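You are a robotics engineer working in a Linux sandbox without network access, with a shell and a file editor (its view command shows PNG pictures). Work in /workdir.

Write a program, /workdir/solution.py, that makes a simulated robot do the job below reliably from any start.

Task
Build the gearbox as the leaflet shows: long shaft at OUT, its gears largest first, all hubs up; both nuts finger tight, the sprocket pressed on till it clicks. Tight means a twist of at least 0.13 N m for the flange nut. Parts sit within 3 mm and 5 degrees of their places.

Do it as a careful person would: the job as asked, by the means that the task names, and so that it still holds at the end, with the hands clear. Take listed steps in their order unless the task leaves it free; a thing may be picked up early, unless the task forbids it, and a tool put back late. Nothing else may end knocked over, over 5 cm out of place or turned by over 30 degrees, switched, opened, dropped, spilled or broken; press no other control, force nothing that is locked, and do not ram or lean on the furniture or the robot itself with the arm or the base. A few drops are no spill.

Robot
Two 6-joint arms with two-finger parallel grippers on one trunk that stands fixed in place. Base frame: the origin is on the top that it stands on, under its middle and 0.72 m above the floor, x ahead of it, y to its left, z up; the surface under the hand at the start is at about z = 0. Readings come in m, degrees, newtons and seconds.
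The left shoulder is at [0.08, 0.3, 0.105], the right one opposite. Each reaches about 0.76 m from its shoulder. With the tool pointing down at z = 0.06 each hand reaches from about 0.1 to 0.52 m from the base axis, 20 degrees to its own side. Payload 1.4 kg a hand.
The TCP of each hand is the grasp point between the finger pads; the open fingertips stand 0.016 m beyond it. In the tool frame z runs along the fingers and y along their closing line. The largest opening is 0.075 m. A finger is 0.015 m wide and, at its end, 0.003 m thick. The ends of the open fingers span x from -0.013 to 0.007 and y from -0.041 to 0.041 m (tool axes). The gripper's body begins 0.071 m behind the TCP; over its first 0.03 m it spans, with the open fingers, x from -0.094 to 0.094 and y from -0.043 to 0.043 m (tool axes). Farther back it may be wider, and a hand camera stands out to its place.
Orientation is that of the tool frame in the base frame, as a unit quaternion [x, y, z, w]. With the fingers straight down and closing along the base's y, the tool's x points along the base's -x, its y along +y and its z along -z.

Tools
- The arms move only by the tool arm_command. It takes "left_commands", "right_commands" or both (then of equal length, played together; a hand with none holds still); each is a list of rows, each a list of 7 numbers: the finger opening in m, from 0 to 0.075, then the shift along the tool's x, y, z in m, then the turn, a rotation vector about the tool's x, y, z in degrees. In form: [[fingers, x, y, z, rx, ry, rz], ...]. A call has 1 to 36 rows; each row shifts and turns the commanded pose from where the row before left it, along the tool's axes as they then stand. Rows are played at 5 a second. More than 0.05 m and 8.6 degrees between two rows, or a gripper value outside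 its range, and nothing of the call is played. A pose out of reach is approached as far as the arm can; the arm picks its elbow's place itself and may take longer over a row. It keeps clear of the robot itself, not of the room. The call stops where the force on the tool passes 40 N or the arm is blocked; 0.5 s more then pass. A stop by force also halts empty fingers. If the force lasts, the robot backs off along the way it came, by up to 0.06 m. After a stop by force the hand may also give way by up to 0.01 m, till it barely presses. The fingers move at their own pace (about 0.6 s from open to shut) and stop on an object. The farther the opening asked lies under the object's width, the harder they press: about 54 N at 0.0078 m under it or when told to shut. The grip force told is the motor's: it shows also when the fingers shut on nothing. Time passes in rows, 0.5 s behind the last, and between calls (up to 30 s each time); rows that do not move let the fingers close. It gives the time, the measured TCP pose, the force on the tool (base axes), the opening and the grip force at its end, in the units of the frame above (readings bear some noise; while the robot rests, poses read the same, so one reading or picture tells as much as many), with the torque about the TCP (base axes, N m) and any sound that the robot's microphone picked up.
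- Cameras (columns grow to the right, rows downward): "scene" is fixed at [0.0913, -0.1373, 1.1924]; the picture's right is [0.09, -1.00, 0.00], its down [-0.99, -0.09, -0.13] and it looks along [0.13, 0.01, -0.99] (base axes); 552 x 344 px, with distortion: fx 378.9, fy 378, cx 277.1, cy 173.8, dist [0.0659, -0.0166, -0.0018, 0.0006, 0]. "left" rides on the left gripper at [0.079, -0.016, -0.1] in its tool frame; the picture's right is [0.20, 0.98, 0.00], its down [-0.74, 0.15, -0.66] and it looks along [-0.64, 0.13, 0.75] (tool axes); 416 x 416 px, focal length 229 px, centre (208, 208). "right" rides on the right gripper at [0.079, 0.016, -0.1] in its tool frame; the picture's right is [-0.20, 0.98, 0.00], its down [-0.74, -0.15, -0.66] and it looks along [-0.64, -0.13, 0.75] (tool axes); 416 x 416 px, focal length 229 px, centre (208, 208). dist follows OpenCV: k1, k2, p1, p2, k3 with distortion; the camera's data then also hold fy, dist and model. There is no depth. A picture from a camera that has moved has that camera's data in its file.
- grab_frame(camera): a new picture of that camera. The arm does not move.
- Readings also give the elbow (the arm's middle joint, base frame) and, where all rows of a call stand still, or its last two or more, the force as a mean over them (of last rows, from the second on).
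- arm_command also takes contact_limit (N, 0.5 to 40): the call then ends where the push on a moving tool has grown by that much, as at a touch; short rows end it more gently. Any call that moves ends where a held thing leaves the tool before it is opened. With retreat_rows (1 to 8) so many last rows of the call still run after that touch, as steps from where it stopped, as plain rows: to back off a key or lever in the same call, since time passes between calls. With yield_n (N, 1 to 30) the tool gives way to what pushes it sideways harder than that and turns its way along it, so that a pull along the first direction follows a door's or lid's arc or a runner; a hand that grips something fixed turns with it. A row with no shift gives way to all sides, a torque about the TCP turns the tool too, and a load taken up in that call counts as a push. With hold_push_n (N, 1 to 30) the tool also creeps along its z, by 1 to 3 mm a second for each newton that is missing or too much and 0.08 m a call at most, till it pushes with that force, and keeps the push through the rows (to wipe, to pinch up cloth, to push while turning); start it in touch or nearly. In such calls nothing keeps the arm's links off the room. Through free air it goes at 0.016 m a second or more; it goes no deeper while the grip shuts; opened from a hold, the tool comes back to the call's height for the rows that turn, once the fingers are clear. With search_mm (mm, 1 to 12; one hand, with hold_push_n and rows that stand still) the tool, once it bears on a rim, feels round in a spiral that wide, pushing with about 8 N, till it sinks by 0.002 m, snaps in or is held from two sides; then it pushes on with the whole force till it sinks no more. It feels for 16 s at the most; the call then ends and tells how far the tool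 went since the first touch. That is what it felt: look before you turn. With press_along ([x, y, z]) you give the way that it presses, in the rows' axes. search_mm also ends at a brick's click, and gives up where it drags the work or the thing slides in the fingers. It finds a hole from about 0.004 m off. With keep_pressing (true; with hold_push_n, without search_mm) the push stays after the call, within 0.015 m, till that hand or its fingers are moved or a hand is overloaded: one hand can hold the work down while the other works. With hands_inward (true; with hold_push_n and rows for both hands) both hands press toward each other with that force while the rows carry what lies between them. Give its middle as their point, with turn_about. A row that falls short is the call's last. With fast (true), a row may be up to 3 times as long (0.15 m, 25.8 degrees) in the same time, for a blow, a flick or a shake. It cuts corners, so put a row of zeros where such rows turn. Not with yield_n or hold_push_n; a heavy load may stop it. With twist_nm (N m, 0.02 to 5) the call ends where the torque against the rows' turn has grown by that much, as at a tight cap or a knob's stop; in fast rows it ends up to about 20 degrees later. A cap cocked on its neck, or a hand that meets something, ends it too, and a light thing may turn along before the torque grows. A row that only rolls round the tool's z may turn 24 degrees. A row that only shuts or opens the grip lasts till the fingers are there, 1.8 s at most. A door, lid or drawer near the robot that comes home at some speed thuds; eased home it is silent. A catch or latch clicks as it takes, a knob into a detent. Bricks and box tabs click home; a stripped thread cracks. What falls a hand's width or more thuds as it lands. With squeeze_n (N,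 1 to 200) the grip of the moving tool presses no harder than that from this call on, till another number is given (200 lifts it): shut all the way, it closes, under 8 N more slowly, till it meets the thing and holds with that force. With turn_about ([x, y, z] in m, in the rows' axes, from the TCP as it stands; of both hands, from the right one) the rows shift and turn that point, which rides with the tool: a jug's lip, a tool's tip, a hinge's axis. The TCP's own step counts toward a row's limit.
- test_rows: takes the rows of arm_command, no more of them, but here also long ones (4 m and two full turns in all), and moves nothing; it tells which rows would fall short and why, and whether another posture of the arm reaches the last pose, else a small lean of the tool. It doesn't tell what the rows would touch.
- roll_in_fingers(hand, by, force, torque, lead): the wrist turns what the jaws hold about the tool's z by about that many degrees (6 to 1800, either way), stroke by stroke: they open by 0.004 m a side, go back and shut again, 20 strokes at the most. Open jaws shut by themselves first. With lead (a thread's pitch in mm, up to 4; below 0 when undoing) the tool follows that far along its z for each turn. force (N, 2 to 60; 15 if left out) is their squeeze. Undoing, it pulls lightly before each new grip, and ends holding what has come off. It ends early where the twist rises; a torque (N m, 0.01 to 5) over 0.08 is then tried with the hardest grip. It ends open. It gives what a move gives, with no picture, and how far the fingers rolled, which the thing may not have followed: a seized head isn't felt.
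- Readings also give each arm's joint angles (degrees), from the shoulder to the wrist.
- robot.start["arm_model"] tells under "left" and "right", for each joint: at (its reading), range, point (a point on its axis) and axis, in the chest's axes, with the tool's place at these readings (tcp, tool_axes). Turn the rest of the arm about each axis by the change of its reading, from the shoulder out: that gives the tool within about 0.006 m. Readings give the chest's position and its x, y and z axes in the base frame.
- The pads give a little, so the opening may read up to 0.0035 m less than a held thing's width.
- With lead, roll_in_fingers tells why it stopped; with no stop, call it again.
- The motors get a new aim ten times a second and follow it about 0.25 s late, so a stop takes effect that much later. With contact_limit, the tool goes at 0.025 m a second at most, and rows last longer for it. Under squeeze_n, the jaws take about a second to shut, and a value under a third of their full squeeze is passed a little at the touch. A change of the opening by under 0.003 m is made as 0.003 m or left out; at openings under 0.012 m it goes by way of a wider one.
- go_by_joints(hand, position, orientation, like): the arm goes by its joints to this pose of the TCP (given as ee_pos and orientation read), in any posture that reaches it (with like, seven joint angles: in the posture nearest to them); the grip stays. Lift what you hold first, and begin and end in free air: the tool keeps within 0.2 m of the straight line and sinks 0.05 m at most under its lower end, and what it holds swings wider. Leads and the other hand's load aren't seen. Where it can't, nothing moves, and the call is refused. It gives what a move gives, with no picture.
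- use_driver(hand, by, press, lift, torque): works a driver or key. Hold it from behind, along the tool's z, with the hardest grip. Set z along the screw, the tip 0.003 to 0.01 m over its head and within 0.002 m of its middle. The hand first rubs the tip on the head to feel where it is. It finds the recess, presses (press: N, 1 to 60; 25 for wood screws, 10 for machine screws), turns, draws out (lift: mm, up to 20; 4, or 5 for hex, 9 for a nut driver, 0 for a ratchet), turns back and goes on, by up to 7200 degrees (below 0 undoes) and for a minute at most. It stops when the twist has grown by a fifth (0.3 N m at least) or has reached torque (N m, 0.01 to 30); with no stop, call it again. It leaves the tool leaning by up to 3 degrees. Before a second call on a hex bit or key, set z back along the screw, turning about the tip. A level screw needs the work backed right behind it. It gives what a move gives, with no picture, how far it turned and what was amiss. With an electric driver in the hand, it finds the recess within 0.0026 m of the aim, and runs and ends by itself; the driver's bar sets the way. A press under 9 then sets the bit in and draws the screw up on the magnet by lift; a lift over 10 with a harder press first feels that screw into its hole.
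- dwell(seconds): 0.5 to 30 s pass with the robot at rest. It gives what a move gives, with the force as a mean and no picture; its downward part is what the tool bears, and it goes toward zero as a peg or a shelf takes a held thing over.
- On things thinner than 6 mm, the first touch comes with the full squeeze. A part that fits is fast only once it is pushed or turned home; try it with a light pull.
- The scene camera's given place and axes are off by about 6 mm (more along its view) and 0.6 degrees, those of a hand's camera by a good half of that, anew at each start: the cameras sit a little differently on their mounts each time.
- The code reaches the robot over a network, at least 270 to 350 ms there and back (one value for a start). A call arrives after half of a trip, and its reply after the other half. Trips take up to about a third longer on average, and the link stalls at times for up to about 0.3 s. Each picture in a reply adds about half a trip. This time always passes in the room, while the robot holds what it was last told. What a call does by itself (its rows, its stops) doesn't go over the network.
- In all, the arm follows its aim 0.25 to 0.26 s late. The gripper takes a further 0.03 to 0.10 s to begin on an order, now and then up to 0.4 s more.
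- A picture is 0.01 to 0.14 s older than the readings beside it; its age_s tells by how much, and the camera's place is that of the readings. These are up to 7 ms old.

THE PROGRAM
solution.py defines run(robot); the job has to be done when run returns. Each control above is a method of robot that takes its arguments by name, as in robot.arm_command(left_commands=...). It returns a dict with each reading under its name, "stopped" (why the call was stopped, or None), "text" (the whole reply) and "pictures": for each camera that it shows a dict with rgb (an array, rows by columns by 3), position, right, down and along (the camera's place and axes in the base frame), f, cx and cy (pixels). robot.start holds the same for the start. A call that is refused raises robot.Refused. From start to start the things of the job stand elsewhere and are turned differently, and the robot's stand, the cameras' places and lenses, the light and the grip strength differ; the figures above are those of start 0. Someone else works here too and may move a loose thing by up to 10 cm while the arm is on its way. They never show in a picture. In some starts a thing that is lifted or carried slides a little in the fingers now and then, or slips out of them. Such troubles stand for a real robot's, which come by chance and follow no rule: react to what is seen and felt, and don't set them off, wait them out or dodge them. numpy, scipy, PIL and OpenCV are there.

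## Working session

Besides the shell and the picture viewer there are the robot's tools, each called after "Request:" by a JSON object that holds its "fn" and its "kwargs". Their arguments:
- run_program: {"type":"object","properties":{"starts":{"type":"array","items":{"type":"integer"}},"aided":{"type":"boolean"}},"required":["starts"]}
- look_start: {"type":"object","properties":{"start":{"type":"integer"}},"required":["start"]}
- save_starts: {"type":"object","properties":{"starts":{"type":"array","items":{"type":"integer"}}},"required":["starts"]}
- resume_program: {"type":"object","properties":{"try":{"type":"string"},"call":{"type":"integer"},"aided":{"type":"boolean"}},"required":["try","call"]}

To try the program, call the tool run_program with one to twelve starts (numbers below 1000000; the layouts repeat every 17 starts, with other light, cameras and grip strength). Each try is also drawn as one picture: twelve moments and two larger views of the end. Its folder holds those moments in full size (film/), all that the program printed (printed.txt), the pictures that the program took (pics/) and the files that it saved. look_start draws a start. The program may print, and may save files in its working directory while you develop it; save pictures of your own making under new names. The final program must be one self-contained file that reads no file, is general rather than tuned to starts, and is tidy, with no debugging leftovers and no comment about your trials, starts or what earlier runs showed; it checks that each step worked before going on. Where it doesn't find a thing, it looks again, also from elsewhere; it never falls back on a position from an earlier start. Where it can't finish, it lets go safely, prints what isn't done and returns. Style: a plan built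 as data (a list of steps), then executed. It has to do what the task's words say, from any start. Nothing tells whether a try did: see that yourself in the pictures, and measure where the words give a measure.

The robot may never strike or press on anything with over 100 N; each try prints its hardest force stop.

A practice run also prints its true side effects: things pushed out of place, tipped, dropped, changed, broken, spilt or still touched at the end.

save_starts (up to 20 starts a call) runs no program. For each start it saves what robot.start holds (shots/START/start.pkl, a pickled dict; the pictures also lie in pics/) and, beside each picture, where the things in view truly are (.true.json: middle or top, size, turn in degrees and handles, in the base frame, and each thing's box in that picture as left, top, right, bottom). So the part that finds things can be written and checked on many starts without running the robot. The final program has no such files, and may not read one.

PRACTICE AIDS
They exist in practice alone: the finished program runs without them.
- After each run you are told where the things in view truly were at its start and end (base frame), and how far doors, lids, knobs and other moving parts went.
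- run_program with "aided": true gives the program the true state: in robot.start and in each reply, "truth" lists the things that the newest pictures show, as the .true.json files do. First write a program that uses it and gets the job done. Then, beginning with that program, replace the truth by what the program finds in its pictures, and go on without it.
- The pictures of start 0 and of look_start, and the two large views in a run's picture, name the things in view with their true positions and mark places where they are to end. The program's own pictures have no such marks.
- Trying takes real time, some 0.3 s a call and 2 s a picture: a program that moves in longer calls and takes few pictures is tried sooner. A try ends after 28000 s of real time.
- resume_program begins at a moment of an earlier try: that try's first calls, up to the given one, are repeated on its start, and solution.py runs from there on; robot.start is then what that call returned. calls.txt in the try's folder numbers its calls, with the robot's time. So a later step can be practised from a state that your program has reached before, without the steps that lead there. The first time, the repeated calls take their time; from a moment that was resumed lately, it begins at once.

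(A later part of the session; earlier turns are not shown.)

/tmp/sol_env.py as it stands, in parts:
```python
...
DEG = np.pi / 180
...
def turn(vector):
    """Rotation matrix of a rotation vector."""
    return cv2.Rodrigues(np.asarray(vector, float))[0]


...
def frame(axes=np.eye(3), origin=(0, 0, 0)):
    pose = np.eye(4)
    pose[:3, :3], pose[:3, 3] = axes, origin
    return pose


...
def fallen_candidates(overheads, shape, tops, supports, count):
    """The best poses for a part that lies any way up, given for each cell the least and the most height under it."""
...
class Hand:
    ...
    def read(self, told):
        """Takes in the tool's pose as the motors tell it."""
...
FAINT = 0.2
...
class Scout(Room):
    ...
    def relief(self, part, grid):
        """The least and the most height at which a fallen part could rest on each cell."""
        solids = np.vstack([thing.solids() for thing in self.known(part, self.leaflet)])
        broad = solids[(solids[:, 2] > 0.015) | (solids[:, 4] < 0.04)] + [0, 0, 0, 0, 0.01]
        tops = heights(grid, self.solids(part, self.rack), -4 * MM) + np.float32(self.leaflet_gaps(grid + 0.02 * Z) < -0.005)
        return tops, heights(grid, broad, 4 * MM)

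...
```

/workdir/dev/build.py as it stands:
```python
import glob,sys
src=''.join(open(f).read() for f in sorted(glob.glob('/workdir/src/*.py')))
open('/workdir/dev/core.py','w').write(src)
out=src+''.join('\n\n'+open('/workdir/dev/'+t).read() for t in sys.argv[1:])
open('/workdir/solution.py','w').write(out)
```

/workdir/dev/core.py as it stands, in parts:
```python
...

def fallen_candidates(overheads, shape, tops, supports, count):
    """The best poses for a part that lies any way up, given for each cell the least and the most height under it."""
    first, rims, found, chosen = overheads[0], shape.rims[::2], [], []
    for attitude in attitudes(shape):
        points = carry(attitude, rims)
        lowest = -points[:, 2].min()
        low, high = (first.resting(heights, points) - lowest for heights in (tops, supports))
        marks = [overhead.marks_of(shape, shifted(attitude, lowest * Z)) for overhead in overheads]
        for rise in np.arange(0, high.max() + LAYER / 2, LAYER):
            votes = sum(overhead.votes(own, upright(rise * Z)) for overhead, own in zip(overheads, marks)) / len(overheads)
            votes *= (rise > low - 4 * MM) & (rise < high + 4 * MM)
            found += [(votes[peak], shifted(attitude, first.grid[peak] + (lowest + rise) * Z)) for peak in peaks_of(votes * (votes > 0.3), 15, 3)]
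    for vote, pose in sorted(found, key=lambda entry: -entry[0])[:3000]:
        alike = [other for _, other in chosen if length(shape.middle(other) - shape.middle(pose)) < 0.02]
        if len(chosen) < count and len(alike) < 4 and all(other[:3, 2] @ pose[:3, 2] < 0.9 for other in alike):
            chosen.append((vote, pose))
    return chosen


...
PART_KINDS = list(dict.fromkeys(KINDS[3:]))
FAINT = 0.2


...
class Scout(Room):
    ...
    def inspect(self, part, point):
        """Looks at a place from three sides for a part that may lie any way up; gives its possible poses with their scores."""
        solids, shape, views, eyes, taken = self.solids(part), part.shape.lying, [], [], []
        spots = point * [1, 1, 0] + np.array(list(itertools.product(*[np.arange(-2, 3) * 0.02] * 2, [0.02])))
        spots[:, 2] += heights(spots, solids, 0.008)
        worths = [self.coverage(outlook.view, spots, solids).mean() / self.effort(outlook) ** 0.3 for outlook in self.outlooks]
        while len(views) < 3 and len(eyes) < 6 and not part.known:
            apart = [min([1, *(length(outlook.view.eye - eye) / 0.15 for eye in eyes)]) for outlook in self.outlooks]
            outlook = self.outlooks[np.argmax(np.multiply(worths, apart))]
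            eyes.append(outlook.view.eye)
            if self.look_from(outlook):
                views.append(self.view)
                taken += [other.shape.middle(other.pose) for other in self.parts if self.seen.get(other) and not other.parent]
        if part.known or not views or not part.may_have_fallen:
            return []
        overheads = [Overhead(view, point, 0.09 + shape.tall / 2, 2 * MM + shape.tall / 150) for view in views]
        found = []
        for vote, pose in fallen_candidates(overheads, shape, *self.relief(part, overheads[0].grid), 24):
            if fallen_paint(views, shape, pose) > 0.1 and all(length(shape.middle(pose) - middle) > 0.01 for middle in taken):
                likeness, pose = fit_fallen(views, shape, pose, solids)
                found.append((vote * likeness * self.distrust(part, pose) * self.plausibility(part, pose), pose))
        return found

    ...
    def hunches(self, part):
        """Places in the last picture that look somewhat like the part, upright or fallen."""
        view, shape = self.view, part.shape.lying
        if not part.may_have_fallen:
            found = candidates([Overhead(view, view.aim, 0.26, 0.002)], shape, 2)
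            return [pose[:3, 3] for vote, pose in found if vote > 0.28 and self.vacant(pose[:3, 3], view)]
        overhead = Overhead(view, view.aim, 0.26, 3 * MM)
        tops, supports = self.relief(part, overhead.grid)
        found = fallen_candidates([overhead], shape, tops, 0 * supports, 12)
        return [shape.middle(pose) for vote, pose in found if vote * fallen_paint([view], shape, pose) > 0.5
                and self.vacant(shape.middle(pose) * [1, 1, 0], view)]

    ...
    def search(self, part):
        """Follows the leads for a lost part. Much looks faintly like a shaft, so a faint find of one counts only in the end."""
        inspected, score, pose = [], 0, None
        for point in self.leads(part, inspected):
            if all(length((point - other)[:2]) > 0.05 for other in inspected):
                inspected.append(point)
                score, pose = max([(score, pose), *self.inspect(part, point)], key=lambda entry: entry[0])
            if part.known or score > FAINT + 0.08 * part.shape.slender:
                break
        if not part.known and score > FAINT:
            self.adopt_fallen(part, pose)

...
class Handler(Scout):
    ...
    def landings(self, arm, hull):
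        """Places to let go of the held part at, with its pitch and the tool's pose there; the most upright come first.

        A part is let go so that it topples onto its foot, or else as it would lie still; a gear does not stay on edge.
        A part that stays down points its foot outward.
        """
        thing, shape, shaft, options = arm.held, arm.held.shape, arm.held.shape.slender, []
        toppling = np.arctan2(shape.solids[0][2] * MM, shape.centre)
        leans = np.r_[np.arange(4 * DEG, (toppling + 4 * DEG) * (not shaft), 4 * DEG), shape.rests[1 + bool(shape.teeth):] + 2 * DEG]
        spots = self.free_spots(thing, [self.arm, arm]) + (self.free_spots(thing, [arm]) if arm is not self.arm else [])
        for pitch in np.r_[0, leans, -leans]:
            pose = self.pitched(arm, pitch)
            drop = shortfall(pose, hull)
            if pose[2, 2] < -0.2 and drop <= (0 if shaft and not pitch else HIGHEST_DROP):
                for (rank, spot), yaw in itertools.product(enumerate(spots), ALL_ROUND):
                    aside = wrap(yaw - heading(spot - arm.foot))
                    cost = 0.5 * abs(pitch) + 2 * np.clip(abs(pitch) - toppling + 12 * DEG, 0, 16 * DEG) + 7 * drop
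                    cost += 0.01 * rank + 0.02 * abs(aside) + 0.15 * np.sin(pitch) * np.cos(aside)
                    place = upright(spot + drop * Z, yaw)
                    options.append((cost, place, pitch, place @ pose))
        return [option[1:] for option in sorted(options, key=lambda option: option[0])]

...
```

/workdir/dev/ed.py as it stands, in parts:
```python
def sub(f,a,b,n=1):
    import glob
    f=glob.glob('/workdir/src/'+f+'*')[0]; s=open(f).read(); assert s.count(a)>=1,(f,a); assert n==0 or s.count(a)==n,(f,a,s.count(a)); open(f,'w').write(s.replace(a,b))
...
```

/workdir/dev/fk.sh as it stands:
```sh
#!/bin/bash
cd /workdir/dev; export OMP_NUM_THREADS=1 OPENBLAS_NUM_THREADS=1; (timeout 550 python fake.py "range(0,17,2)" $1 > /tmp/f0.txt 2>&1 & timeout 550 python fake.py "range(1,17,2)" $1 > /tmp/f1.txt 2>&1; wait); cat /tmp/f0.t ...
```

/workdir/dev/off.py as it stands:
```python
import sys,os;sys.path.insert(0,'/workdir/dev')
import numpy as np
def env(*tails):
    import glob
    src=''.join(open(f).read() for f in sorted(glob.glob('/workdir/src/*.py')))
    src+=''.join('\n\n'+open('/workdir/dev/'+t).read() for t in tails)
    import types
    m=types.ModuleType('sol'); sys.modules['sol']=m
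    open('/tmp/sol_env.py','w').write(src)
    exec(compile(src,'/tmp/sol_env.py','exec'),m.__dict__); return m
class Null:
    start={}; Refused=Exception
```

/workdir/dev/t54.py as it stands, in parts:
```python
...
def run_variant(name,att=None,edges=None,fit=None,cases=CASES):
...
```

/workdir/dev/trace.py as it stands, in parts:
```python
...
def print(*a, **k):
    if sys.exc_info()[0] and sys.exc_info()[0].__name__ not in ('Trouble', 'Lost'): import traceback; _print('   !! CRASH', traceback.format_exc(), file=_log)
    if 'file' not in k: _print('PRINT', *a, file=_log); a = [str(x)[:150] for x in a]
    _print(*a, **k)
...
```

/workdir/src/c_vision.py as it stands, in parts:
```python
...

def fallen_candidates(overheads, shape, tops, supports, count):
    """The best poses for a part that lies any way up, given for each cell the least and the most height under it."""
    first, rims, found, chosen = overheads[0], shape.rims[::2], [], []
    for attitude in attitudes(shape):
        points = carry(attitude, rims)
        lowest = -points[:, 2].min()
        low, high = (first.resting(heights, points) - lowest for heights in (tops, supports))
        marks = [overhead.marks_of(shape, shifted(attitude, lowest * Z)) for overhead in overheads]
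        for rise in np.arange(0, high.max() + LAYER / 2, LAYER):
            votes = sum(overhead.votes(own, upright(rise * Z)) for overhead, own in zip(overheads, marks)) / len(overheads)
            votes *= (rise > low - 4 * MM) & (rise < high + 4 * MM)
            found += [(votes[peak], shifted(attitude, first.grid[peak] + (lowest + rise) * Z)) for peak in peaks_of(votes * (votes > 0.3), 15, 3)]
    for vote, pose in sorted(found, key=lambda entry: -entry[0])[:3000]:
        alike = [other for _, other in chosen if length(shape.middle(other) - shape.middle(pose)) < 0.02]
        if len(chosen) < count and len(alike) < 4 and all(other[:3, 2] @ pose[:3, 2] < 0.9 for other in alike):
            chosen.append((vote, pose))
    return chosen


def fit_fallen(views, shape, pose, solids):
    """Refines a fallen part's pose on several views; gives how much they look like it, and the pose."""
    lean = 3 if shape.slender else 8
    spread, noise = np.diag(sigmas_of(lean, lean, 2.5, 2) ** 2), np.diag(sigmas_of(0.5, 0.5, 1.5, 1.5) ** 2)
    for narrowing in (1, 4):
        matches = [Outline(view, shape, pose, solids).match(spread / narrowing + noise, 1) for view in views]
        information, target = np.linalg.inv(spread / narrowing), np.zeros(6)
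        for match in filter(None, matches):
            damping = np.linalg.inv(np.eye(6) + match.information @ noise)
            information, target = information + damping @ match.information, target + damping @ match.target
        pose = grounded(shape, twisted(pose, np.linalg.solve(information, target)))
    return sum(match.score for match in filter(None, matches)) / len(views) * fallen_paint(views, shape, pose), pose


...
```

```bash
cd /workdir/dev; cat > t55.py <<'E'
from t54 import *
import inspect as I
src=open('/workdir/src/c_vision.py').read()
a=src.index('def fallen_candidates'); b=src.index('def fit_fallen')
exec(src[a:b].replace('len(alike) < 4','len(alike) < 16'),vars(M))
def att3(shape):
    for pitch in np.array([0,100,180])*DEG:
        for yaw in np.linspace(0, 2 * np.pi, int(360 / 15 * np.sin(pitch)) + 1, endpoint=False):
            axes = turn(yaw * Z) @ turn(pitch * Y)
            yield frame(axes, -axes[:, 2] * shape.tall / 2)
t=time.time()
if sys.argv[1]=='c': run_variant('c')
if sys.argv[1]=='d': run_variant('d',att2)
print(time.time()-t)
E
(python t55.py c > /tmp/a.txt 2>&1 &  python t55.py d > /tmp/b.txt 2>&1; wait); cat /tmp/a.txt /tmp/b.txt | cut -c1-112
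```

```text
c 040_start33 90 true 101.0 -121.0 | 0.30 v0.65 l0.45 L91 h150 z10 ; 0.23 v0.60 l0.39 L17 h176 z9 ; 0.22 v0.60 l
c 040_start33 172 true 97.0 145.0 | 0.28 v0.64 l0.44 L97 h39 z10 ; 0.23 v0.63 l0.36 L18 h6 z9 ; 0.22 v0.61 l0.36
c 040_start33 186 true 97.0 145.0 | 0.23 v0.58 l0.40 L97 h38 z10 ; 0.20 v0.60 l0.34 L4 h124 z7 ; 0.20 v0.60 l0.3
c 040_start33 205 true 97.0 145.0 | 0.25 v0.61 l0.42 L114 h33 z9 ; 0.21 v0.64 l0.32 L11 h-34 z8 ; 0.16 v0.60 l0.
c 040_start33 289 true 97.0 145.0 | 0.27 v0.60 l0.45 L88 h38 z11 ; 0.27 v0.61 l0.44 L114 h33 z9 ; 0.17 v0.59 l0.
c 040_start33 364 true 97.0 145.0 | 0.29 v0.60 l0.48 L97 h39 z10 ; 0.28 v0.61 l0.45 L88 h42 z11 ; 0.15 v0.62 l0.
c 033_start57 596 true 97.0 87.0 | 0.28 v0.62 l0.45 L92 h162 z10 ; 0.21 v0.55 l0.39 L124 h150 z10 ; 0.17 v0.54 l
c 034_start22 244 true 101.0 40.0 | 0.16 v0.46 l0.34 L96 h-58 z10 ; 0.13 v0.48 l0.27 L120 h-39 z10 ; 0.12 v0.45 
c 036_start30 1075 true 101.0 0.0 | 0.40 v0.72 l0.55 L98 h87 z10 ; 0.38 v0.69 l0.55 L102 h88 z9 ; 0.21 v0.60 l0.
c 036_start30 1091 true 101.0 0.0 | 0.36 v0.69 l0.52 L104 h89 z9 ; 0.30 v0.58 l0.52 L103 h90 z9 ; 0.29 v0.61 l0.
c 038_start24 906 true 101.0 145.0 | 0.35 v0.66 l0.53 L91 h-89 z10 ; 0.32 v0.65 l0.50 L100 h-87 z10 ; 0.24 v0.59
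c 038_start24 923 true 101.0 145.0 | 0.36 v0.72 l0.51 L98 h-86 z10 ; 0.33 v0.66 l0.49 L107 h-84 z9 ; 0.19 v0.57 
c 038_start24 941 true 101.0 145.0 | 0.37 v0.69 l0.53 L94 h-87 z10 ; 0.35 v0.70 l0.50 L118 h-83 z10 ; 0.30 v0.63
c 038_start24 998 true 180.0 -86.0 | 0.10 v0.32 l0.31 L173 h-68 z7 ; 0.08 v0.30 l0.26 L170 h-162 z7 ; 0.07 v0.32
c 038_start24 1011 true 180.0 -86.0 | 0.47 v0.70 l0.67 L169 h58 z7 ; 0.43 v0.66 l0.65 L165 h71 z8 ; 0.42 v0.67 l
c 038_start24 1085 true 101.0 -3.0 | 0.36 v0.68 l0.52 L95 h85 z10 ; 0.28 v0.70 l0.41 L104 h85 z10 ; 0.25 v0.65 l
c 038_start24 1101 true 101.0 -3.0 | 0.33 v0.64 l0.51 L100 h85 z10 ; 0.27 v0.57 l0.47 L94 h86 z10 ; 0.26 v0.60 l
c 038_start24 1117 true 101.0 -3.0 | 0.32 v0.64 l0.50 L99 h85 z10 ; 0.27 v0.57 l0.48 L98 h85 z10 ; 0.26 v0.60 l0
c 036_start24 934 true 180.0 -28.0 | 0.43 v0.73 l0.59 L178 h-44 z19 ; 0.43 v0.72 l0.59 L167 h2 z18 ; 0.41 v0.72 
c 036_start24 961 true 180.0 -28.0 | 0.45 v0.76 l0.59 L165 h19 z19 ; 0.43 v0.74 l0.59 L176 h88 z19 ; 0.42 v0.73 
c 038_start24 827 true 180.0 -49.0 | 0.50 v0.81 l0.61 L150 h-2 z17 ; 0.49 v0.78 l0.63 L177 h-151 z19 ; 0.47 v0.7
c 038_start24 840 true 180.0 -49.0 | 0.47 v0.80 l0.58 L175 h15 z18 ; 0.44 v0.77 l0.57 L144 h-2 z18 ; 0.43 v0.75 
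c 038_start24 874 true 180.0 -46.0 | 0.47 v0.78 l0.60 L170 h149 z19 ; 0.47 v0.80 l0.58 L166 h-1 z18 ; 0.43 v0.71
c 033_start57 573 true 180.0 -46.0 | 0.44 v0.80 l0.55 L174 h-147 z127 ; 0.43 v0.84 l0.52 L168 h9 z126 ; 0.39 v0.
426.13147830963135
d 040_start33 90 true 101.0 -121.0 | 0.25 v0.56 l0.44 L94 h150 z10 ; 0.23 v0.60 l0.39 L17 h176 z9 ; 0.21 v0.63 l
d 040_start33 172 true 97.0 145.0 | 0.26 v0.58 l0.46 L91 h40 z10 ; 0.24 v0.58 l0.41 L104 h33 z9 ; 0.22 v0.60 l0.
d 040_start33 186 true 97.0 145.0 | 0.20 v0.60 l0.34 L4 h124 z7 ; 0.20 v0.55 l0.36 L118 h21 z9 ; 0.18 v0.57 l0.3
d 040_start33 205 true 97.0 145.0 | 0.28 v0.60 l0.47 L88 h39 z11 ; 0.24 v0.53 l0.44 L91 h38 z10 ; 0.18 v0.56 l0.
d 040_start33 289 true 97.0 145.0 | 0.27 v0.57 l0.47 L90 h39 z10 ; 0.24 v0.53 l0.45 L92 h37 z10 ; 0.18 v0.54 l0.
d 040_start33 364 true 97.0 145.0 | 0.25 v0.55 l0.44 L95 h40 z10 ; 0.22 v0.49 l0.45 L95 h38 z10 ; 0.19 v0.56 l0.
d 033_start57 596 true 97.0 87.0 | 0.23 v0.52 l0.44 L95 h164 z10 ; 0.18 v0.43 l0.41 L96 h166 z10 ; 0.17 v0.54 l0
d 034_start22 244 true 101.0 40.0 | 0.16 v0.47 l0.34 L95 h-58 z10 ; 0.12 v0.45 l0.27 L111 h-42 z9 ; 0.12 v0.35 l
d 036_start30 1075 true 101.0 0.0 | 0.32 v0.59 l0.55 L101 h88 z10 ; 0.27 v0.49 l0.55 L102 h88 z9 ; 0.23 v0.49 l0
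d 036_start30 1091 true 101.0 0.0 | 0.27 v0.54 l0.49 L103 h88 z9 ; 0.21 v0.54 l0.40 L15 h46 z8 ; 0.20 v0.56 l0.3
d 038_start24 906 true 101.0 145.0 | 0.29 v0.55 l0.53 L97 h-86 z10 ; 0.22 v0.48 l0.45 L97 h-94 z11 ; 0.21 v0.58 
d 038_start24 923 true 101.0 145.0 | 0.29 v0.59 l0.50 L99 h-86 z10 ; 0.21 v0.56 l0.37 L176 h175 z7 ; 0.19 v0.56 
d 038_start24 941 true 101.0 145.0 | 0.35 v0.66 l0.54 L105 h-85 z9 ; 0.29 v0.53 l0.54 L105 h-86 z9 ; 0.26 v0.53 
d 038_start24 998 true 180.0 -86.0 | 0.10 v0.32 l0.31 L173 h-68 z7 ; 0.06 v0.33 l0.19 L113 h107 z9 ; 0.03 v0.31 
d 038_start24 1011 true 180.0 -86.0 | 0.47 v0.70 l0.67 L169 h58 z7 ; 0.38 v0.76 l0.51 L18 h-120 z9 ; 0.27 v0.55 
d 038_start24 1085 true 101.0 -3.0 | 0.33 v0.60 l0.54 L96 h86 z10 ; 0.24 v0.63 l0.39 L11 h-55 z8 ; 0.24 v0.64 l0
d 038_start24 1101 true 101.0 -3.0 | 0.32 v0.64 l0.51 L106 h85 z9 ; 0.21 v0.58 l0.35 L5 h105 z7 ; 0.21 v0.57 l0.
d 038_start24 1117 true 101.0 -3.0 | 0.32 v0.65 l0.50 L98 h82 z10 ; 0.22 v0.57 l0.37 L7 h83 z7 ; 0.21 v0.56 l0.3
d 036_start24 934 true 180.0 -28.0 | 0.43 v0.72 l0.60 L177 h-8 z18 ; 0.31 v0.64 l0.48 L12 h-179 z22 ; 0.31 v0.60
d 036_start24 961 true 180.0 -28.0 | 0.43 v0.73 l0.59 L176 h30 z18 ; 0.38 v0.69 l0.55 L10 h-144 z26 ; 0.31 v0.58
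d 038_start24 827 true 180.0 -49.0 | 0.49 v0.78 l0.63 L177 h-151 z19 ; 0.42 v0.69 l0.61 L137 h-9 z18 ; 0.40 v0.6
d 038_start24 840 true 180.0 -49.0 | 0.47 v0.80 l0.59 L178 h85 z18 ; 0.38 v0.72 l0.52 L11 h99 z24 ; 0.37 v0.67 l
d 038_start24 874 true 180.0 -46.0 | 0.47 v0.79 l0.59 L175 h127 z19 ; 0.35 v0.69 l0.51 L9 h-151 z23 ; 0.34 v0.59
d 033_start57 573 true 180.0 -46.0 | 0.45 v0.83 l0.55 L176 h-149 z127 ; 0.30 v0.73 l0.41 L131 h-21 z128 ; 0.27 v
263.8270010948181
```

```bash
cd /workdir/dev; cat ed.py; python - <<'E'
from ed import *
sub('c','''def fallen_candidates(overheads, shape, tops, supports, count):
    """The best poses for a part that lies any way up, given for each cell the least and the most height under it."""''','''def fallen_candidates(overheads, shape, tops, supports, count, each):
    """The best poses for a part that lies any way up, so many at each place, given the least and the most height under each cell."""''')
sub('c','len(alike) < 4','len(alike) < each')
sub('g','''        found = []
        for vote, pose in fallen_candidates(overheads, shape, *self.relief(part, overheads[0].grid), 24):''','''        found, each = [], 16 if part.kind == "nut" else 4  # the votes hardly tell which way up so small a part lies
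        for vote, pose in fallen_candidates(overheads, shape, *self.relief(part, overheads[0].grid), 6 * each, each):''')
sub('g','0 * supports, 12)','0 * supports, 12, 4)')
sub('g','FAINT = 0.2\n','')
sub('g','''"""Follows the leads for a lost part. Much looks faintly like a shaft, so a faint find of one counts only in the end."""
        inspected, score, pose = [], 0, None''','''"""Follows the leads for a lost part. A faint find counts only in the end, and much looks faintly like a shaft."""
        inspected, score, pose, faint = [], 0, None, 0.2 if part.shape.slender else 0.13''')
sub('g','score > FAINT + 0.08 * part.shape.slender','score > faint + 0.08')
sub('g','score > FAINT:','score > faint:')
sub('h_handling','np.arange(4 * DEG, (toppling + 4 * DEG) * (not shaft), 4 * DEG)','np.arange(4 * DEG, toppling * (not shaft), 4 * DEG)')
E
cd ..; python dev/build.py common.py trace.py; cd dev; timeout 500 ./fk.sh 1 | tail -5
```

```text
def sub(f,a,b,n=1):
    import glob
    f=glob.glob('/workdir/src/'+f+'*')[0]; s=open(f).read(); assert s.count(a)>=1,(f,a); assert n==0 or s.count(a)==n,(f,a,s.count(a)); open(f,'w').write(s.replace(a,b))
def cut(f,a,b,new):
    """replaces from a up to (not including) b"""
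    import glob
    f=glob.glob('/workdir/src/'+f+'*')[0]; s=open(f).read(); assert s.count(a)==1,(f,a,s.count(a)); i=s.index(a); j=s.index(b,i+1) if b else len(s); open(f,'w').write(s[:i]+new+s[j:])
```

```bash
cd /workdir; cat src/e_arm.py src/f_room.py
```

```text
# ---------------------------------------------------------------------- arms

OPEN, NEAREST = 0.075, 0.17
PINCH, FINGERTIP = np.array([[1, 0, 10], [2, 0, 15]]) * MM
GUARDED_HAND = np.array([[-61, 0, -70, 60], [84, -18, -118, 32], [-7, 0, -4, 40], [-28, 0, -173, 34], [-12, 20, -67, 46], [-12, -20, -67, 46]]) * MM
TIP_BEYOND, TIP_HALF = 5 * MM, 6 * MM


def finger_balls():
    """Points on the faces of the shut finger at +y, in mm, with no radius."""
    balls = []
    for z in np.arange(15, -72, -5.0):
        back, inner, outer = (np.interp(-z, -FINGER_Z, table) for table in (FINGER_BACK, FINGER_INNER, FINGER_OUTER))
        back = min(back, -2)
        balls += [(x, y, z, 0) for x in np.linspace(FINGER_FRONT, back, 2 + int((FINGER_FRONT - back) / 9)) for y in (inner, outer)]
        balls += [(FINGER_FRONT, y, z, 0) for y in np.arange(inner + 7, outer - 3, 7)]
    return np.array(balls)


def hull_balls(side, width):
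    """Balls (x, y, z, radius) in the tool's frame that stand for fingers, body and camera."""
    finger = FINGER_BALLS + [0, width / MM / 2, 0, 0]
    half, sign = max(43, width / MM / 2 + 30) - 12, 1 if side == "left" else -1
    palm = [(x, y, -83, 12) for x in np.linspace(-82, 4, 8) for y in np.linspace(-half, half, 7)]
    body = [(-44, 0, z, 32) for z in (-110, -135, -160)]
    camera = [(85, -17 * sign, -106, 24)] + [(x, -8 * sign, -125, 14) for x in (0, 20, 40, 60)]
    return np.vstack([finger, finger * [1, -1, 1, 1], palm, body, camera]) * MM


FINGER_BALLS = finger_balls()


class Arm(Hand):
    """Moves one arm through poses that are given in the true frame."""

    MOST_ROWS, BLOCKED = 36, 14

    def __init__(self, robot, belief, side):
        super().__init__(belief, robot.start, side)
        self.robot, self.reply = robot, robot.start
        self.opening, self.held, self.heard = OPEN, None, set()
        self.aim = self.told
        self.foot = self.linkage.base * [1, 1, 0]

    def note(self, reply):
        self.reply, self.width = reply, reply[self.side + "_width"]
        self.heard.update(sound for sound in ("snap", "click") if sound in str(reply.get("heard")))
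        self.read(shifted(self.reading(reply), self.bias))

    @property
    def force(self):
        return np.array(self.reply[self.side + "_contact_force"])

    def slack(self, pose):
        return self.linkage.slack(self.linkage.solve(pose) - self.errors[0])

    def still(self, count=1):
        return [[self.opening, 0, 0, 0, 0, 0, 0]] * count

    def rows(self, poses, step):
        """The rows that take the aim through these poses."""
        rows = []
        for pose in poses:
            goal = self.linkage.forward(self.joints_for(pose))[0]
            twist = twist_between(self.aim, goal)
            for following in between(self.aim, goal, int(max(length(twist[3:]) / step, length(twist[:3]) / (8.4 * DEG))) + 1):
                change = inverse(self.aim) @ following
                rows.append([self.opening, *change[:3, 3].tolist(), *(turn_vector(change[:3, :3]) / DEG).tolist()])
                self.aim = following
        return rows

    def play(self, rows, **options):
        """Plays the rows; tells why they were cut short, if they were."""
        for first in range(0, len(rows), self.MOST_ROWS):
            self.note(self.robot.arm_command(**{self.side + "_commands": rows[first:first + self.MOST_ROWS]}, **options))
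            stop = self.reply["stopped"] or next((key for key in self.reply if "out of reach" in key), None)
            if stop:
                self.aim = self.told
                return stop
        return None

    def follow(self, poses, step=0.045, rest=1):
        stop = self.play(self.rows(poses, step) + self.still(rest))
        if stop:
            raise Trouble(f"the {self.side} arm was stopped: {stop}")

    def withdraw(self, poses):
        """Follows these poses as far as they are in reach; tells whether the way was free."""
        stop = self.play(self.rows(poses, 0.015))
        return not stop or "out of reach" in stop

    def miss(self, pose):
        """How far the tool is from a pose, with a degree counting as a millimetre."""
        twist = twist_between(self.pose, pose)
        return max(length(twist[3:]), length(twist[:3]) / DEG * MM)

    def learn_trail(self, gain):
        """Allows for the tool coming to rest off its aim."""
        self.aim = twisted(self.aim, gain * twist_between(self.aim, self.told))

    def settle(self, pose, within=1.0 * MM, tries=4):
        """Brings the tool to a pose unless something is in the way. The joints stick and slip, so corrections are damped."""
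        for _ in range(tries):
            if self.miss(pose) < within:
                break
            gap = twist_between(self.pose, pose)
            self.follow([twisted(pose, -gap * MM / length(gap[3:]) * 2), pose] if length(gap[3:]) > 6 * MM else [pose], 0.015)
            if length(self.force) > self.BLOCKED:
                break
            self.learn_trail(0.6)

    def set_opening(self, opening, **options):
        self.opening = float(np.clip(opening, 0, OPEN))
        self.play(self.still(3), **options)

    def at_height(self, pose, height):
        """The pose moved to that height, or None. It is tilted outward and drawn in as the arm needs, and sheers off from the arm's foot."""
        outward = level(heading(pose[:3, 3] - self.foot))
        sheer = max(min(height - pose[2, 3] - 0.02, 0.125 - (pose[:3, 3] - self.foot) @ outward), 0)
        for cost in range(12):
            for drawn in range(cost // 2 + 1):
                axes = turn(np.cross(outward, Z) * 5 * DEG * (cost - 2 * drawn)) @ pose[:3, :3]
                moved = frame(axes, pose[:3, 3] * [1, 1, 0] + height * Z + (sheer - 0.02 * drawn) * outward)
                if self.slack(moved) > 2.5 * DEG:
                    return moved
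        return None

    def lifted(self, pose, height):
        moved = self.at_height(pose, height)
        if moved is None:
            raise Trouble(f"the {self.side} arm does not get high enough there")
        return moved

    def eased(self):
        """The present pose, with any joint that stands at its end taken back from it."""
        joints = np.clip(self.joints, self.linkage.limits[:, 0] + 4 * DEG, self.linkage.limits[:, 1] - 4 * DEG)
        return self.linkage.forward(joints + (self.errors * self.now).sum(0))[0] if self.slack(self.pose) < DEG else self.pose

    def drawn_in(self, pose, distance):
        outward = pose[:3, 3] * [1, 1, 0] - self.foot
        return shifted(pose, -np.clip(length(outward) - NEAREST, 0, distance) * level(heading(outward)))

    def limbs(self, joints):
        """Points along the arm: the wrist's motor, the wrist, six on the forearm and eight on the upper arm."""
        _, spots, hinges = self.linkage.forward(joints)
        motor = spots[4] + 0.072 * hinges[4] - 0.025 * np.cross(hinges[4], hinges[3])
        return np.vstack([motor, spots[4], np.linspace(spots[3], spots[2], 6), np.linspace(spots[2], spots[1], 9)[1:]])

    def balls(self, pose, hull):
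        """The hull at a pose, with the wrist and the forearm, in the base frame."""
        limbs = np.c_[self.limbs(self.linkage.solve(pose))[:8], [0.036] + [0.045] * 7]
        return np.vstack([np.c_[carry(pose, hull[:, :3]), hull[:, 3]], limbs])

    def guarded(self, pose):
        """Balls round the hand and the limbs, placed as the robot reads them; it keeps them clear of itself."""
        joints = self.linkage.solve(pose) - self.errors[0]
        hand = carry(self.linkage.forward(joints)[0], GUARDED_HAND[:, :3] * [1, np.sign(self.foot[1]), 1])
        return np.c_[np.vstack([hand, self.limbs(joints)]), np.r_[GUARDED_HAND[:, 3], [0.038] * 2, [0.061] * 6, [0.032] * 8]]

    def poised(self, swing, reach, roll=0.0, tilt=0.0):
        """A pose above all that stands on the bench, or None."""
        return self.at_height(frame(tool_axes(swing + roll, tilt), self.foot + reach * level(swing)), 0.19)


# ---------------------------------------------------------------------- room

KINDS = ["housing", "rack", "leaflet", "long shaft", "short shaft", "bridge", "sprocket",
         "bearing", "bearing", "nut", "nut", *TEETH]
MAST = [[0, 0, 0.055, 0, 0.03], [0, 0, 0.048, 0, 0.11]] + [[0.025 - 0.36 * z, 0, 0.036, z - 0.03, z + 0.03] for z in np.arange(0.12, 0.6, 0.05)]
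PLINTHS = [[0.06, y, 0.058, 0, 0.17] for y in (-0.3, 0.3)] + [[0.06, y, 0.044, 0, 0.02] for y in (-0.37, -0.23, 0.23, 0.37)]
STAND = np.array(PLINTHS + MAST)
GUARDED_MAST = np.array([[0, 0, 0.027, 0.042]] + [[0.035 - 0.39 * z, 0, z, 0.012] for z in np.arange(0.05, 0.6, 0.025)])
GUARDED_PLINTH = np.array([[0, 0, 0.101, 0.047]] + [[0, y, 0.045, 0.026] for y in np.linspace(-0.072, 0.072, 7)])
LEAFLET_ZONE = 0.13
ON_TABLE = sigmas_of(0.3, 0, 4, 0.3)


def specks(points):
    """Points as balls with no radius."""
    return np.c_[points, np.zeros(len(points))]


def gaps(balls, solids):
    """The least distance between balls and upright cylinders."""
    low, high = balls[:, :2].min(0) - 0.08, balls[:, :2].max(0) + 0.08
    near = ((solids[:, :2] + solids[:, 2:3] > low) & (solids[:, :2] - solids[:, 2:3] < high)).all(1)
    solids = np.float32(solids[near & (solids[:, 4] > (balls[:, 2] - balls[:, 3]).min() - 0.04)])
    if not len(solids):
        return 0.04
    x, y, z, radius = np.float32(balls[balls[:, 2] - balls[:, 3] < solids[:, 4].max() + 0.04]).T[..., None]
    across = np.hypot(x - solids[:, 0], y - solids[:, 1]) - solids[:, 2]
    up = np.maximum(solids[:, 3] - z, z - solids[:, 4])
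    distance = np.hypot(np.maximum(across, 0), np.maximum(up, 0)) + np.minimum(np.maximum(across, up), 0)
    return float((distance - radius).min(initial=0.04))


def apart(balls, others):
    """The least distance between two sets of balls."""
    return (length(balls[:, None, :3] - others[:, :3]) - balls[:, 3:] - others[:, 3]).min()


def heights(points, solids, margin):
    """The top of the highest of these cylinders, widened by a margin, at each point."""
    tops = np.zeros(points.shape[:-1], np.float32)
    for x, y, radius, _, top in solids:
        tops[(length(points[..., :2] - [x, y]) < radius + margin) & (tops < top)] = top
    return tops


class Room:
    """The robot's picture of its workplace: what is where, and how to get about in it."""

    MATCH_NOISE = np.diag(sigmas_of(0.1, 0.1, 0.1, 0.1) ** 2)

    def __init__(self, robot):
        self.robot, self.belief = robot, Belief()
        self.arms = [Arm(robot, self.belief, side) for side in SIDES]
        self.things = [Thing(self.belief, kind) for kind in KINDS]
        self.housing, self.rack, self.leaflet, *self.parts = self.things
        self.rests, self.idle = {}, {arm: GUARDED_PLINTH + [*arm.foot, 0] for arm in self.arms}
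        self.view, self.seen = None, {}

    @property
    def arm(self):
        """The arm that stands nearer to the housing."""
        return min(self.arms, key=lambda arm: length(arm.foot - self.housing.position))

    @property
    def ahead(self):
        return heading(self.housing.pose[:3, 0])

    def other(self, arm):
        return self.arms[arm is self.arms[0]]

    def known(self, *but):
        return [thing for thing in self.things if thing.known and thing not in but]

    def named(self, kind):
        return next(thing for thing in self.things if thing.kind == kind)

    def solids(self, *but):
        return np.vstack([STAND] + [thing.solids() for thing in self.known(*but)])

    # ----- looking

    def weigh(self, slope, outline, least=0.45, window=None):
        """Matches an outline and, if enough of it is found, learns from it."""
        match = outline.match(slope @ self.belief.spread @ slope.T + self.MATCH_NOISE if window is None else np.diag(window ** 2))
        if match is None or match.count < 14:
            return None
        if match.score > least * match.count / (match.count + 10) and match.share > least:
            self.belief.update(slope, self.MATCH_NOISE, match.information, match.target)
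            return True
        return False

    def picture(self, arm):
        view = View(self.robot.grab_frame(camera=arm.side)["pictures"][arm.side])
        arm.read_camera(view)
        view.pose = arm.camera.pose
        if arm.width > 0.02 and not arm.held:
            slope = arm.slope() - lever(arm.pose[:3, 3] - arm.camera.position) @ arm.camera.slope()
            self.weigh(slope, Outline(view, Shape(finger_edges(arm.width / MM)), arm.pose, [], masked=False), 0.6)
            view.pose = arm.camera.pose
        view.hide_gripper(arm.pose, arm.width)
        return view

    def sight(self, arm, view, thing, window=None):
        """Whether the thing is where it is believed to be; None if the view can't tell."""
        view.pose = arm.camera.pose
        view, shape = (view.coarser(thing.shape, thing.pose), thing.shape.lying) if thing.leaning else (view, thing.shape)
        outline = Outline(view, shape, thing.pose, self.solids(thing))
        seen, sight = self.weigh(thing.slope_against(arm.camera), outline, window=window), view.eye - thing.position
        return seen if seen or thing.parent or sight[2] > 0.4 * length(sight) else None

    def look(self, arm, *things):
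        """Takes a picture and tells for each of these things whether it shows it."""
        self.view = self.picture(arm)
        others = [thing for thing in self.known(self.leaflet) if length(thing.position - arm.camera.position) < 0.38]
        self.seen = {thing: self.sight(arm, self.view, thing) for thing in dict.fromkeys([self.housing, *things, *others])}
        self.view.pose = arm.camera.pose
        return [self.seen[thing] for thing in things]

    # ----- getting about

    def leaflet_gaps(self, points):
        """Until the leaflet is found, all behind the housing counts as taken."""
        if not self.leaflet.known:
            return LEAFLET_ZONE - carry(inverse(self.housing.pose), points)[..., 0]
        x, y, z = np.moveaxis(carry(inverse(self.leaflet.pose), points), -1, 0)
        before = z * np.sin(LEAFLET_LEAN) - x * np.cos(LEAFLET_LEAN)
        return np.max([before, abs(y) - LEAFLET_HALF * MM, z - LEAFLET_TALL * MM, x - 0.2], 0)

    def wall_gaps(self, points):
        return BENCH_BACK * MM - carry(inverse(self.housing.pose), points)[..., 0]

    def leeway(self, arm, pose):
        """About how far the robot is from stopping the arm for meeting itself, the stand or the other arm at rest."""
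        own = arm.guarded(pose)
        return min(apart(own[:-8], np.vstack([GUARDED_MAST, self.idle[self.other(arm)]])),
                   apart(own[:len(GUARDED_HAND)], np.vstack([own[-8:], GUARDED_PLINTH + [*arm.foot, 0]])))

    def clearance(self, arm, pose, hull, solids):
        """How near the arm comes to anything at that pose; the fingers may touch the bench."""
        balls = arm.balls(pose, hull)
        middles, radii = balls[:, :3], balls[:, 3]
        return min(gaps(balls[:-3], solids), (middles[:, 2] - radii)[radii > 0.0115].min(), self.leeway(arm, pose) - 0.002,
                   (self.leaflet_gaps(middles) - radii).min() - 0.005, (self.wall_gaps(middles) - radii).min() - 0.025)

    def hull(self, arm):
        """The arm's hull with what it holds."""
        balls = hull_balls(arm.side, max(arm.opening, arm.width))
        if arm.held:
            balls = np.vstack([balls, specks(carry(arm.held.local, arm.held.shape.rims))])
        return balls

    def column(self, arm, pose, height):
        """Poses straight up from this one, or None if the arm doesn't get that high."""
        count = int(np.ceil((height - pose[2, 3]) / 0.03))
        poses = [pose] + [arm.at_height(pose, z) for z in np.linspace(pose[2, 3], height, max(count, 0) + 1)[1:]]
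        return None if any(pose is None for pose in poses) else poses

    def sweep(self, arm, first, second):
        """Poses between two others, with the joints moving evenly."""
        start, end = arm.linkage.solve(first), arm.linkage.solve(second)
        count = int(max(abs(end - start).max() / (7 * DEG), length(second[:3, 3] - first[:3, 3]) / 0.025)) + 1
        return [arm.linkage.forward(joints)[0] for joints in np.linspace(start, end, count + 1)[1:-1]]

    def route(self, arm, goal):
        """Up, across and down, as low as leaves room; drawn in toward the arm's foot if that is needed."""
        hull, solids = self.hull(arm), self.solids(arm.held)
        best, best_gap = None, -np.inf
        for drawn in (0, 0.05, 0.1, 0.2):
            for height in (0.07, 0.1, 0.13, 0.16, 0.19, 0.22, 0.25, 0.28):
                up, down = self.column(arm, arm.eased(), height), self.column(arm, goal, height)
                if up is None or down is None:
                    break
                inner = [arm.drawn_in(pose, drawn) for pose in (up[-1], down[-1])]
                stops = [up[-1], *(pose for pose in inner if drawn and arm.slack(pose) > 2 * DEG), down[-1]]
                across = [pose for first, second in zip(stops, stops[1:]) for pose in self.sweep(arm, first, second) + [second]][:-1]
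                gap = min((min(self.clearance(arm, pose, hull, solids), carry(pose, hull[:, :3])[:, 2].min() - 0.015)
                           for pose in across), default=1)
                if gap > best_gap:
                    best, best_gap = up[1:] + across + down[::-1], gap
                if gap > 0.022:
                    return best
            if best_gap > 0.012:
                break
        if best_gap < 0.004:
            raise Trouble(f"no free way for the {arm.side} arm")
        return best

    def travel(self, arm, goal):
        stop = arm.play(arm.rows(self.route(arm, goal), 0.045) + arm.still())
        if stop and "out of reach" not in stop:
            raise Trouble(f"the {arm.side} arm was stopped: {stop}")
        if stop:
            arm.follow([arm.eased()] + self.route(arm, goal))
        arm.learn_trail(0.9)
        arm.settle(goal, 5 * MM, 2)

    def choose_rest(self, arm):
        """A pose out to the arm's own side; an arm that stands near the wall is drawn in and stays short of it."""
        side = np.sign(arm.foot[1])
        swing, reach = (side * 85 * DEG, 0.28) if self.wall_gaps(arm.foot) > 0.5 else (self.ahead - side * 50 * DEG, NEAREST)
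        self.rests[arm] = arm.poised(swing, reach, tilt=20 * DEG)
        self.idle[arm] = np.vstack([self.idle[arm], np.maximum(arm.guarded(self.rests[arm]), [-np.inf] * 3 + [0.07])])

    def park(self, arm):
        if arm.miss(self.rests[arm]) > 0.03:
            self.travel(arm, self.rests[arm])
```

```bash
cd /workdir/dev; cat fk.sh; ls -t /tmp/*.txt /tmp/fk* 2>/dev/null | head
```

```text
#!/bin/bash
cd /workdir/dev; export OMP_NUM_THREADS=1 OPENBLAS_NUM_THREADS=1; (timeout 550 python fake.py "range(0,17,2)" $1 > /tmp/f0.txt 2>&1 & timeout 550 python fake.py "range(1,17,2)" $1 > /tmp/f1.txt 2>&1; wait); cat /tmp/f0.txt /tmp/f1.txt
/tmp/f1.txt
/tmp/f0.txt
/tmp/a.txt
/tmp/b.txt
/tmp/t50_0.txt
/tmp/t50_1.txt
/tmp/a1.txt
/tmp/a0.txt
/tmp/g5.txt
/tmp/g3.txt
```

```bash
cd /workdir/dev; cat /tmp/f0.txt /tmp/f1.txt | cut -c1-200; pgrep -af fake.py
```

```text
0 100 t=534 cpu=41 r0 l-25+r0 r-30 r-25 r-5 r-25 r-20 r-10 r-5 r-10 r-5 r-10 r0 r-15 r-20 r-20
2 102 t=622 cpu=62 l0 <l [653. 410.]>[595. 465.] [-12.  32. -90.   0.]>+l-25+l0 l-10 l-15 l-10 l-30 l-10 l-15 l6(14)+l-10 r0+l-15 l-10 l-20 l-10 l-15 r-5+l-15 l-25
4 104 t=545 cpu=34 l0 l0 l0 l-10 l-10 l-35 l-10 l-15 l-10 l-20 l-10 l-10 l-5 l-15 l-25 r0+l-15
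6 106 t=603 cpu=125 l-40 <l [676. 404.]>[619. 460.] [-24.  36. -90.   0.]>+l-30+l0 l0 l-10 l18(17)+l-10 l-25 l-10 l-15 l-10 r0+l-15 l-10 l-15 l-5 l-15 l-15 l-15
8 108 t=580 cpu=54 l0 l-5 l-10 l-15 l-10 l-25 l-10 r0+l-15 l-10 l-15 l-10 l0+l-15 l-15 l-15 l-25 r-15+l-15
10 110 t=637 cpu=42 l0 l-35+l0 l0 l-10 l-10 l-25 l-10 l-15 l-10 r-5+l-15 l-10 l-25 l-5 l-15 r-30+l-15 r0+l-15
12 112 t=604 cpu=71 l0 l-5 l0 l-5 l-5 l-25 r0+l-5 l-25 l-5 r0+l-10 l-5 l-20 l0(18) l-25 l-15 r0+l-10
14 114 t=515 cpu=54 l-5 l-35 l-25 l-20 l-5 l-40 l-10 l-10 l-5 r0(19)+l-10 l-5 l-10 l0(16) l-20(14) l-15 l-10
1 101 t=576 cpu=60 r-5 l-5+r0 r-30 r-25 r-5 r-25 r-10 r-10 r-10 r-10 r-5 r-10 r0 r6+r-15 r0+r-15 r-10
3 103 t=573 cpu=31 l0 l0 l0 l-5 l-10 l-35(12) l-10 l-15 l-10 l-25 l-10 l-15 l-10 l-15 r0+l-15 r0+l-15
5 105 t=581 cpu=79 l-40+l-5 l-30+l0 l0 l-10 l-10 l-30 l-10 l-15 l-10 l-30 l-10 l-30 l-30 l-15 l-20 r0+l-15
7 107 t=582 cpu=98 l-20+r0 l0+r0 r-25 r-20 r-10 r-25 r-10 r-10(19) r-10 r-15 r-10 r-25 r0 <r [ 156. -280.]>[ 225. -240.] [  0. -24. -90.   0.]>+r-15 r-20(17) r-15
9 109 t=611 cpu=65 l-40+l0 <l [823. 235.]>[672. 366.] [-24.  64.  90.   3.]>+l-40 l-40 l-30 l-15 l-25(11) l-15 l-15 l-15 r0+l-15 l-15 l-15 l-25 l-15 l-15 r0+l-15
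11 111 t=599 cpu=48 l0 l-5 l0 l-5 l-10 l-25 l-10 l-15 l-5(14) r0+l-15 l-10 l-15 l-20 l-15 r0+l-15 r-35+l-15
13 113 t=565 cpu=114 l0(15)+r0 l-30+r0 r0 r-5 r-5 r-25 r-5 r-10 r-5 r-35 r-5 r-15 r0 r-15 r-30+r-15 r-10
13703 timeout 550 python fake.py range(0,17,2) 1
13704 timeout 550 python fake.py range(1,17,2) 1
```

```bash
cd /workdir; pkill -f fake.py; python dev/build.py common.py trace.py; cat dev/sum.py
```

```text
"""sum.py RUN : one block a start"""
import sys,glob,re,os
for d in sorted(glob.glob('/workdir/runs/%s_*'%sys.argv[1]),key=lambda d:int(d.split('start')[1])):
    if not os.path.exists(d+'/log.txt'): print(d,'no log'); continue
    L=open(d+'/log.txt').read().split('\n'); st=[l for l in L if l.startswith('==')]; n=int(d.split('start')[1])
    print('#',os.path.basename(d),'L%d'%(n%17),'steps',len(st),'survey',st and st[0].split()[-3],'last',st and ' '.join(st[-1].split()[-3:]))
    cur='';seen=0
    for l in L:
        if l.startswith('=='): cur=l[3:].split(' on the')[0][:18]
        if l.startswith('   !!') or l.startswith('   ~~') and ('heard' in l or 'None' not in l) or l.startswith('PRINT') and ('Not done' in l or 'built' in l):
            seen+=1
            if seen<=int((sys.argv+[9])[2]) or l.startswith('PRINT'): print('  ',cur,'|',re.sub(r'\s+',' ',l)[:150])
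```

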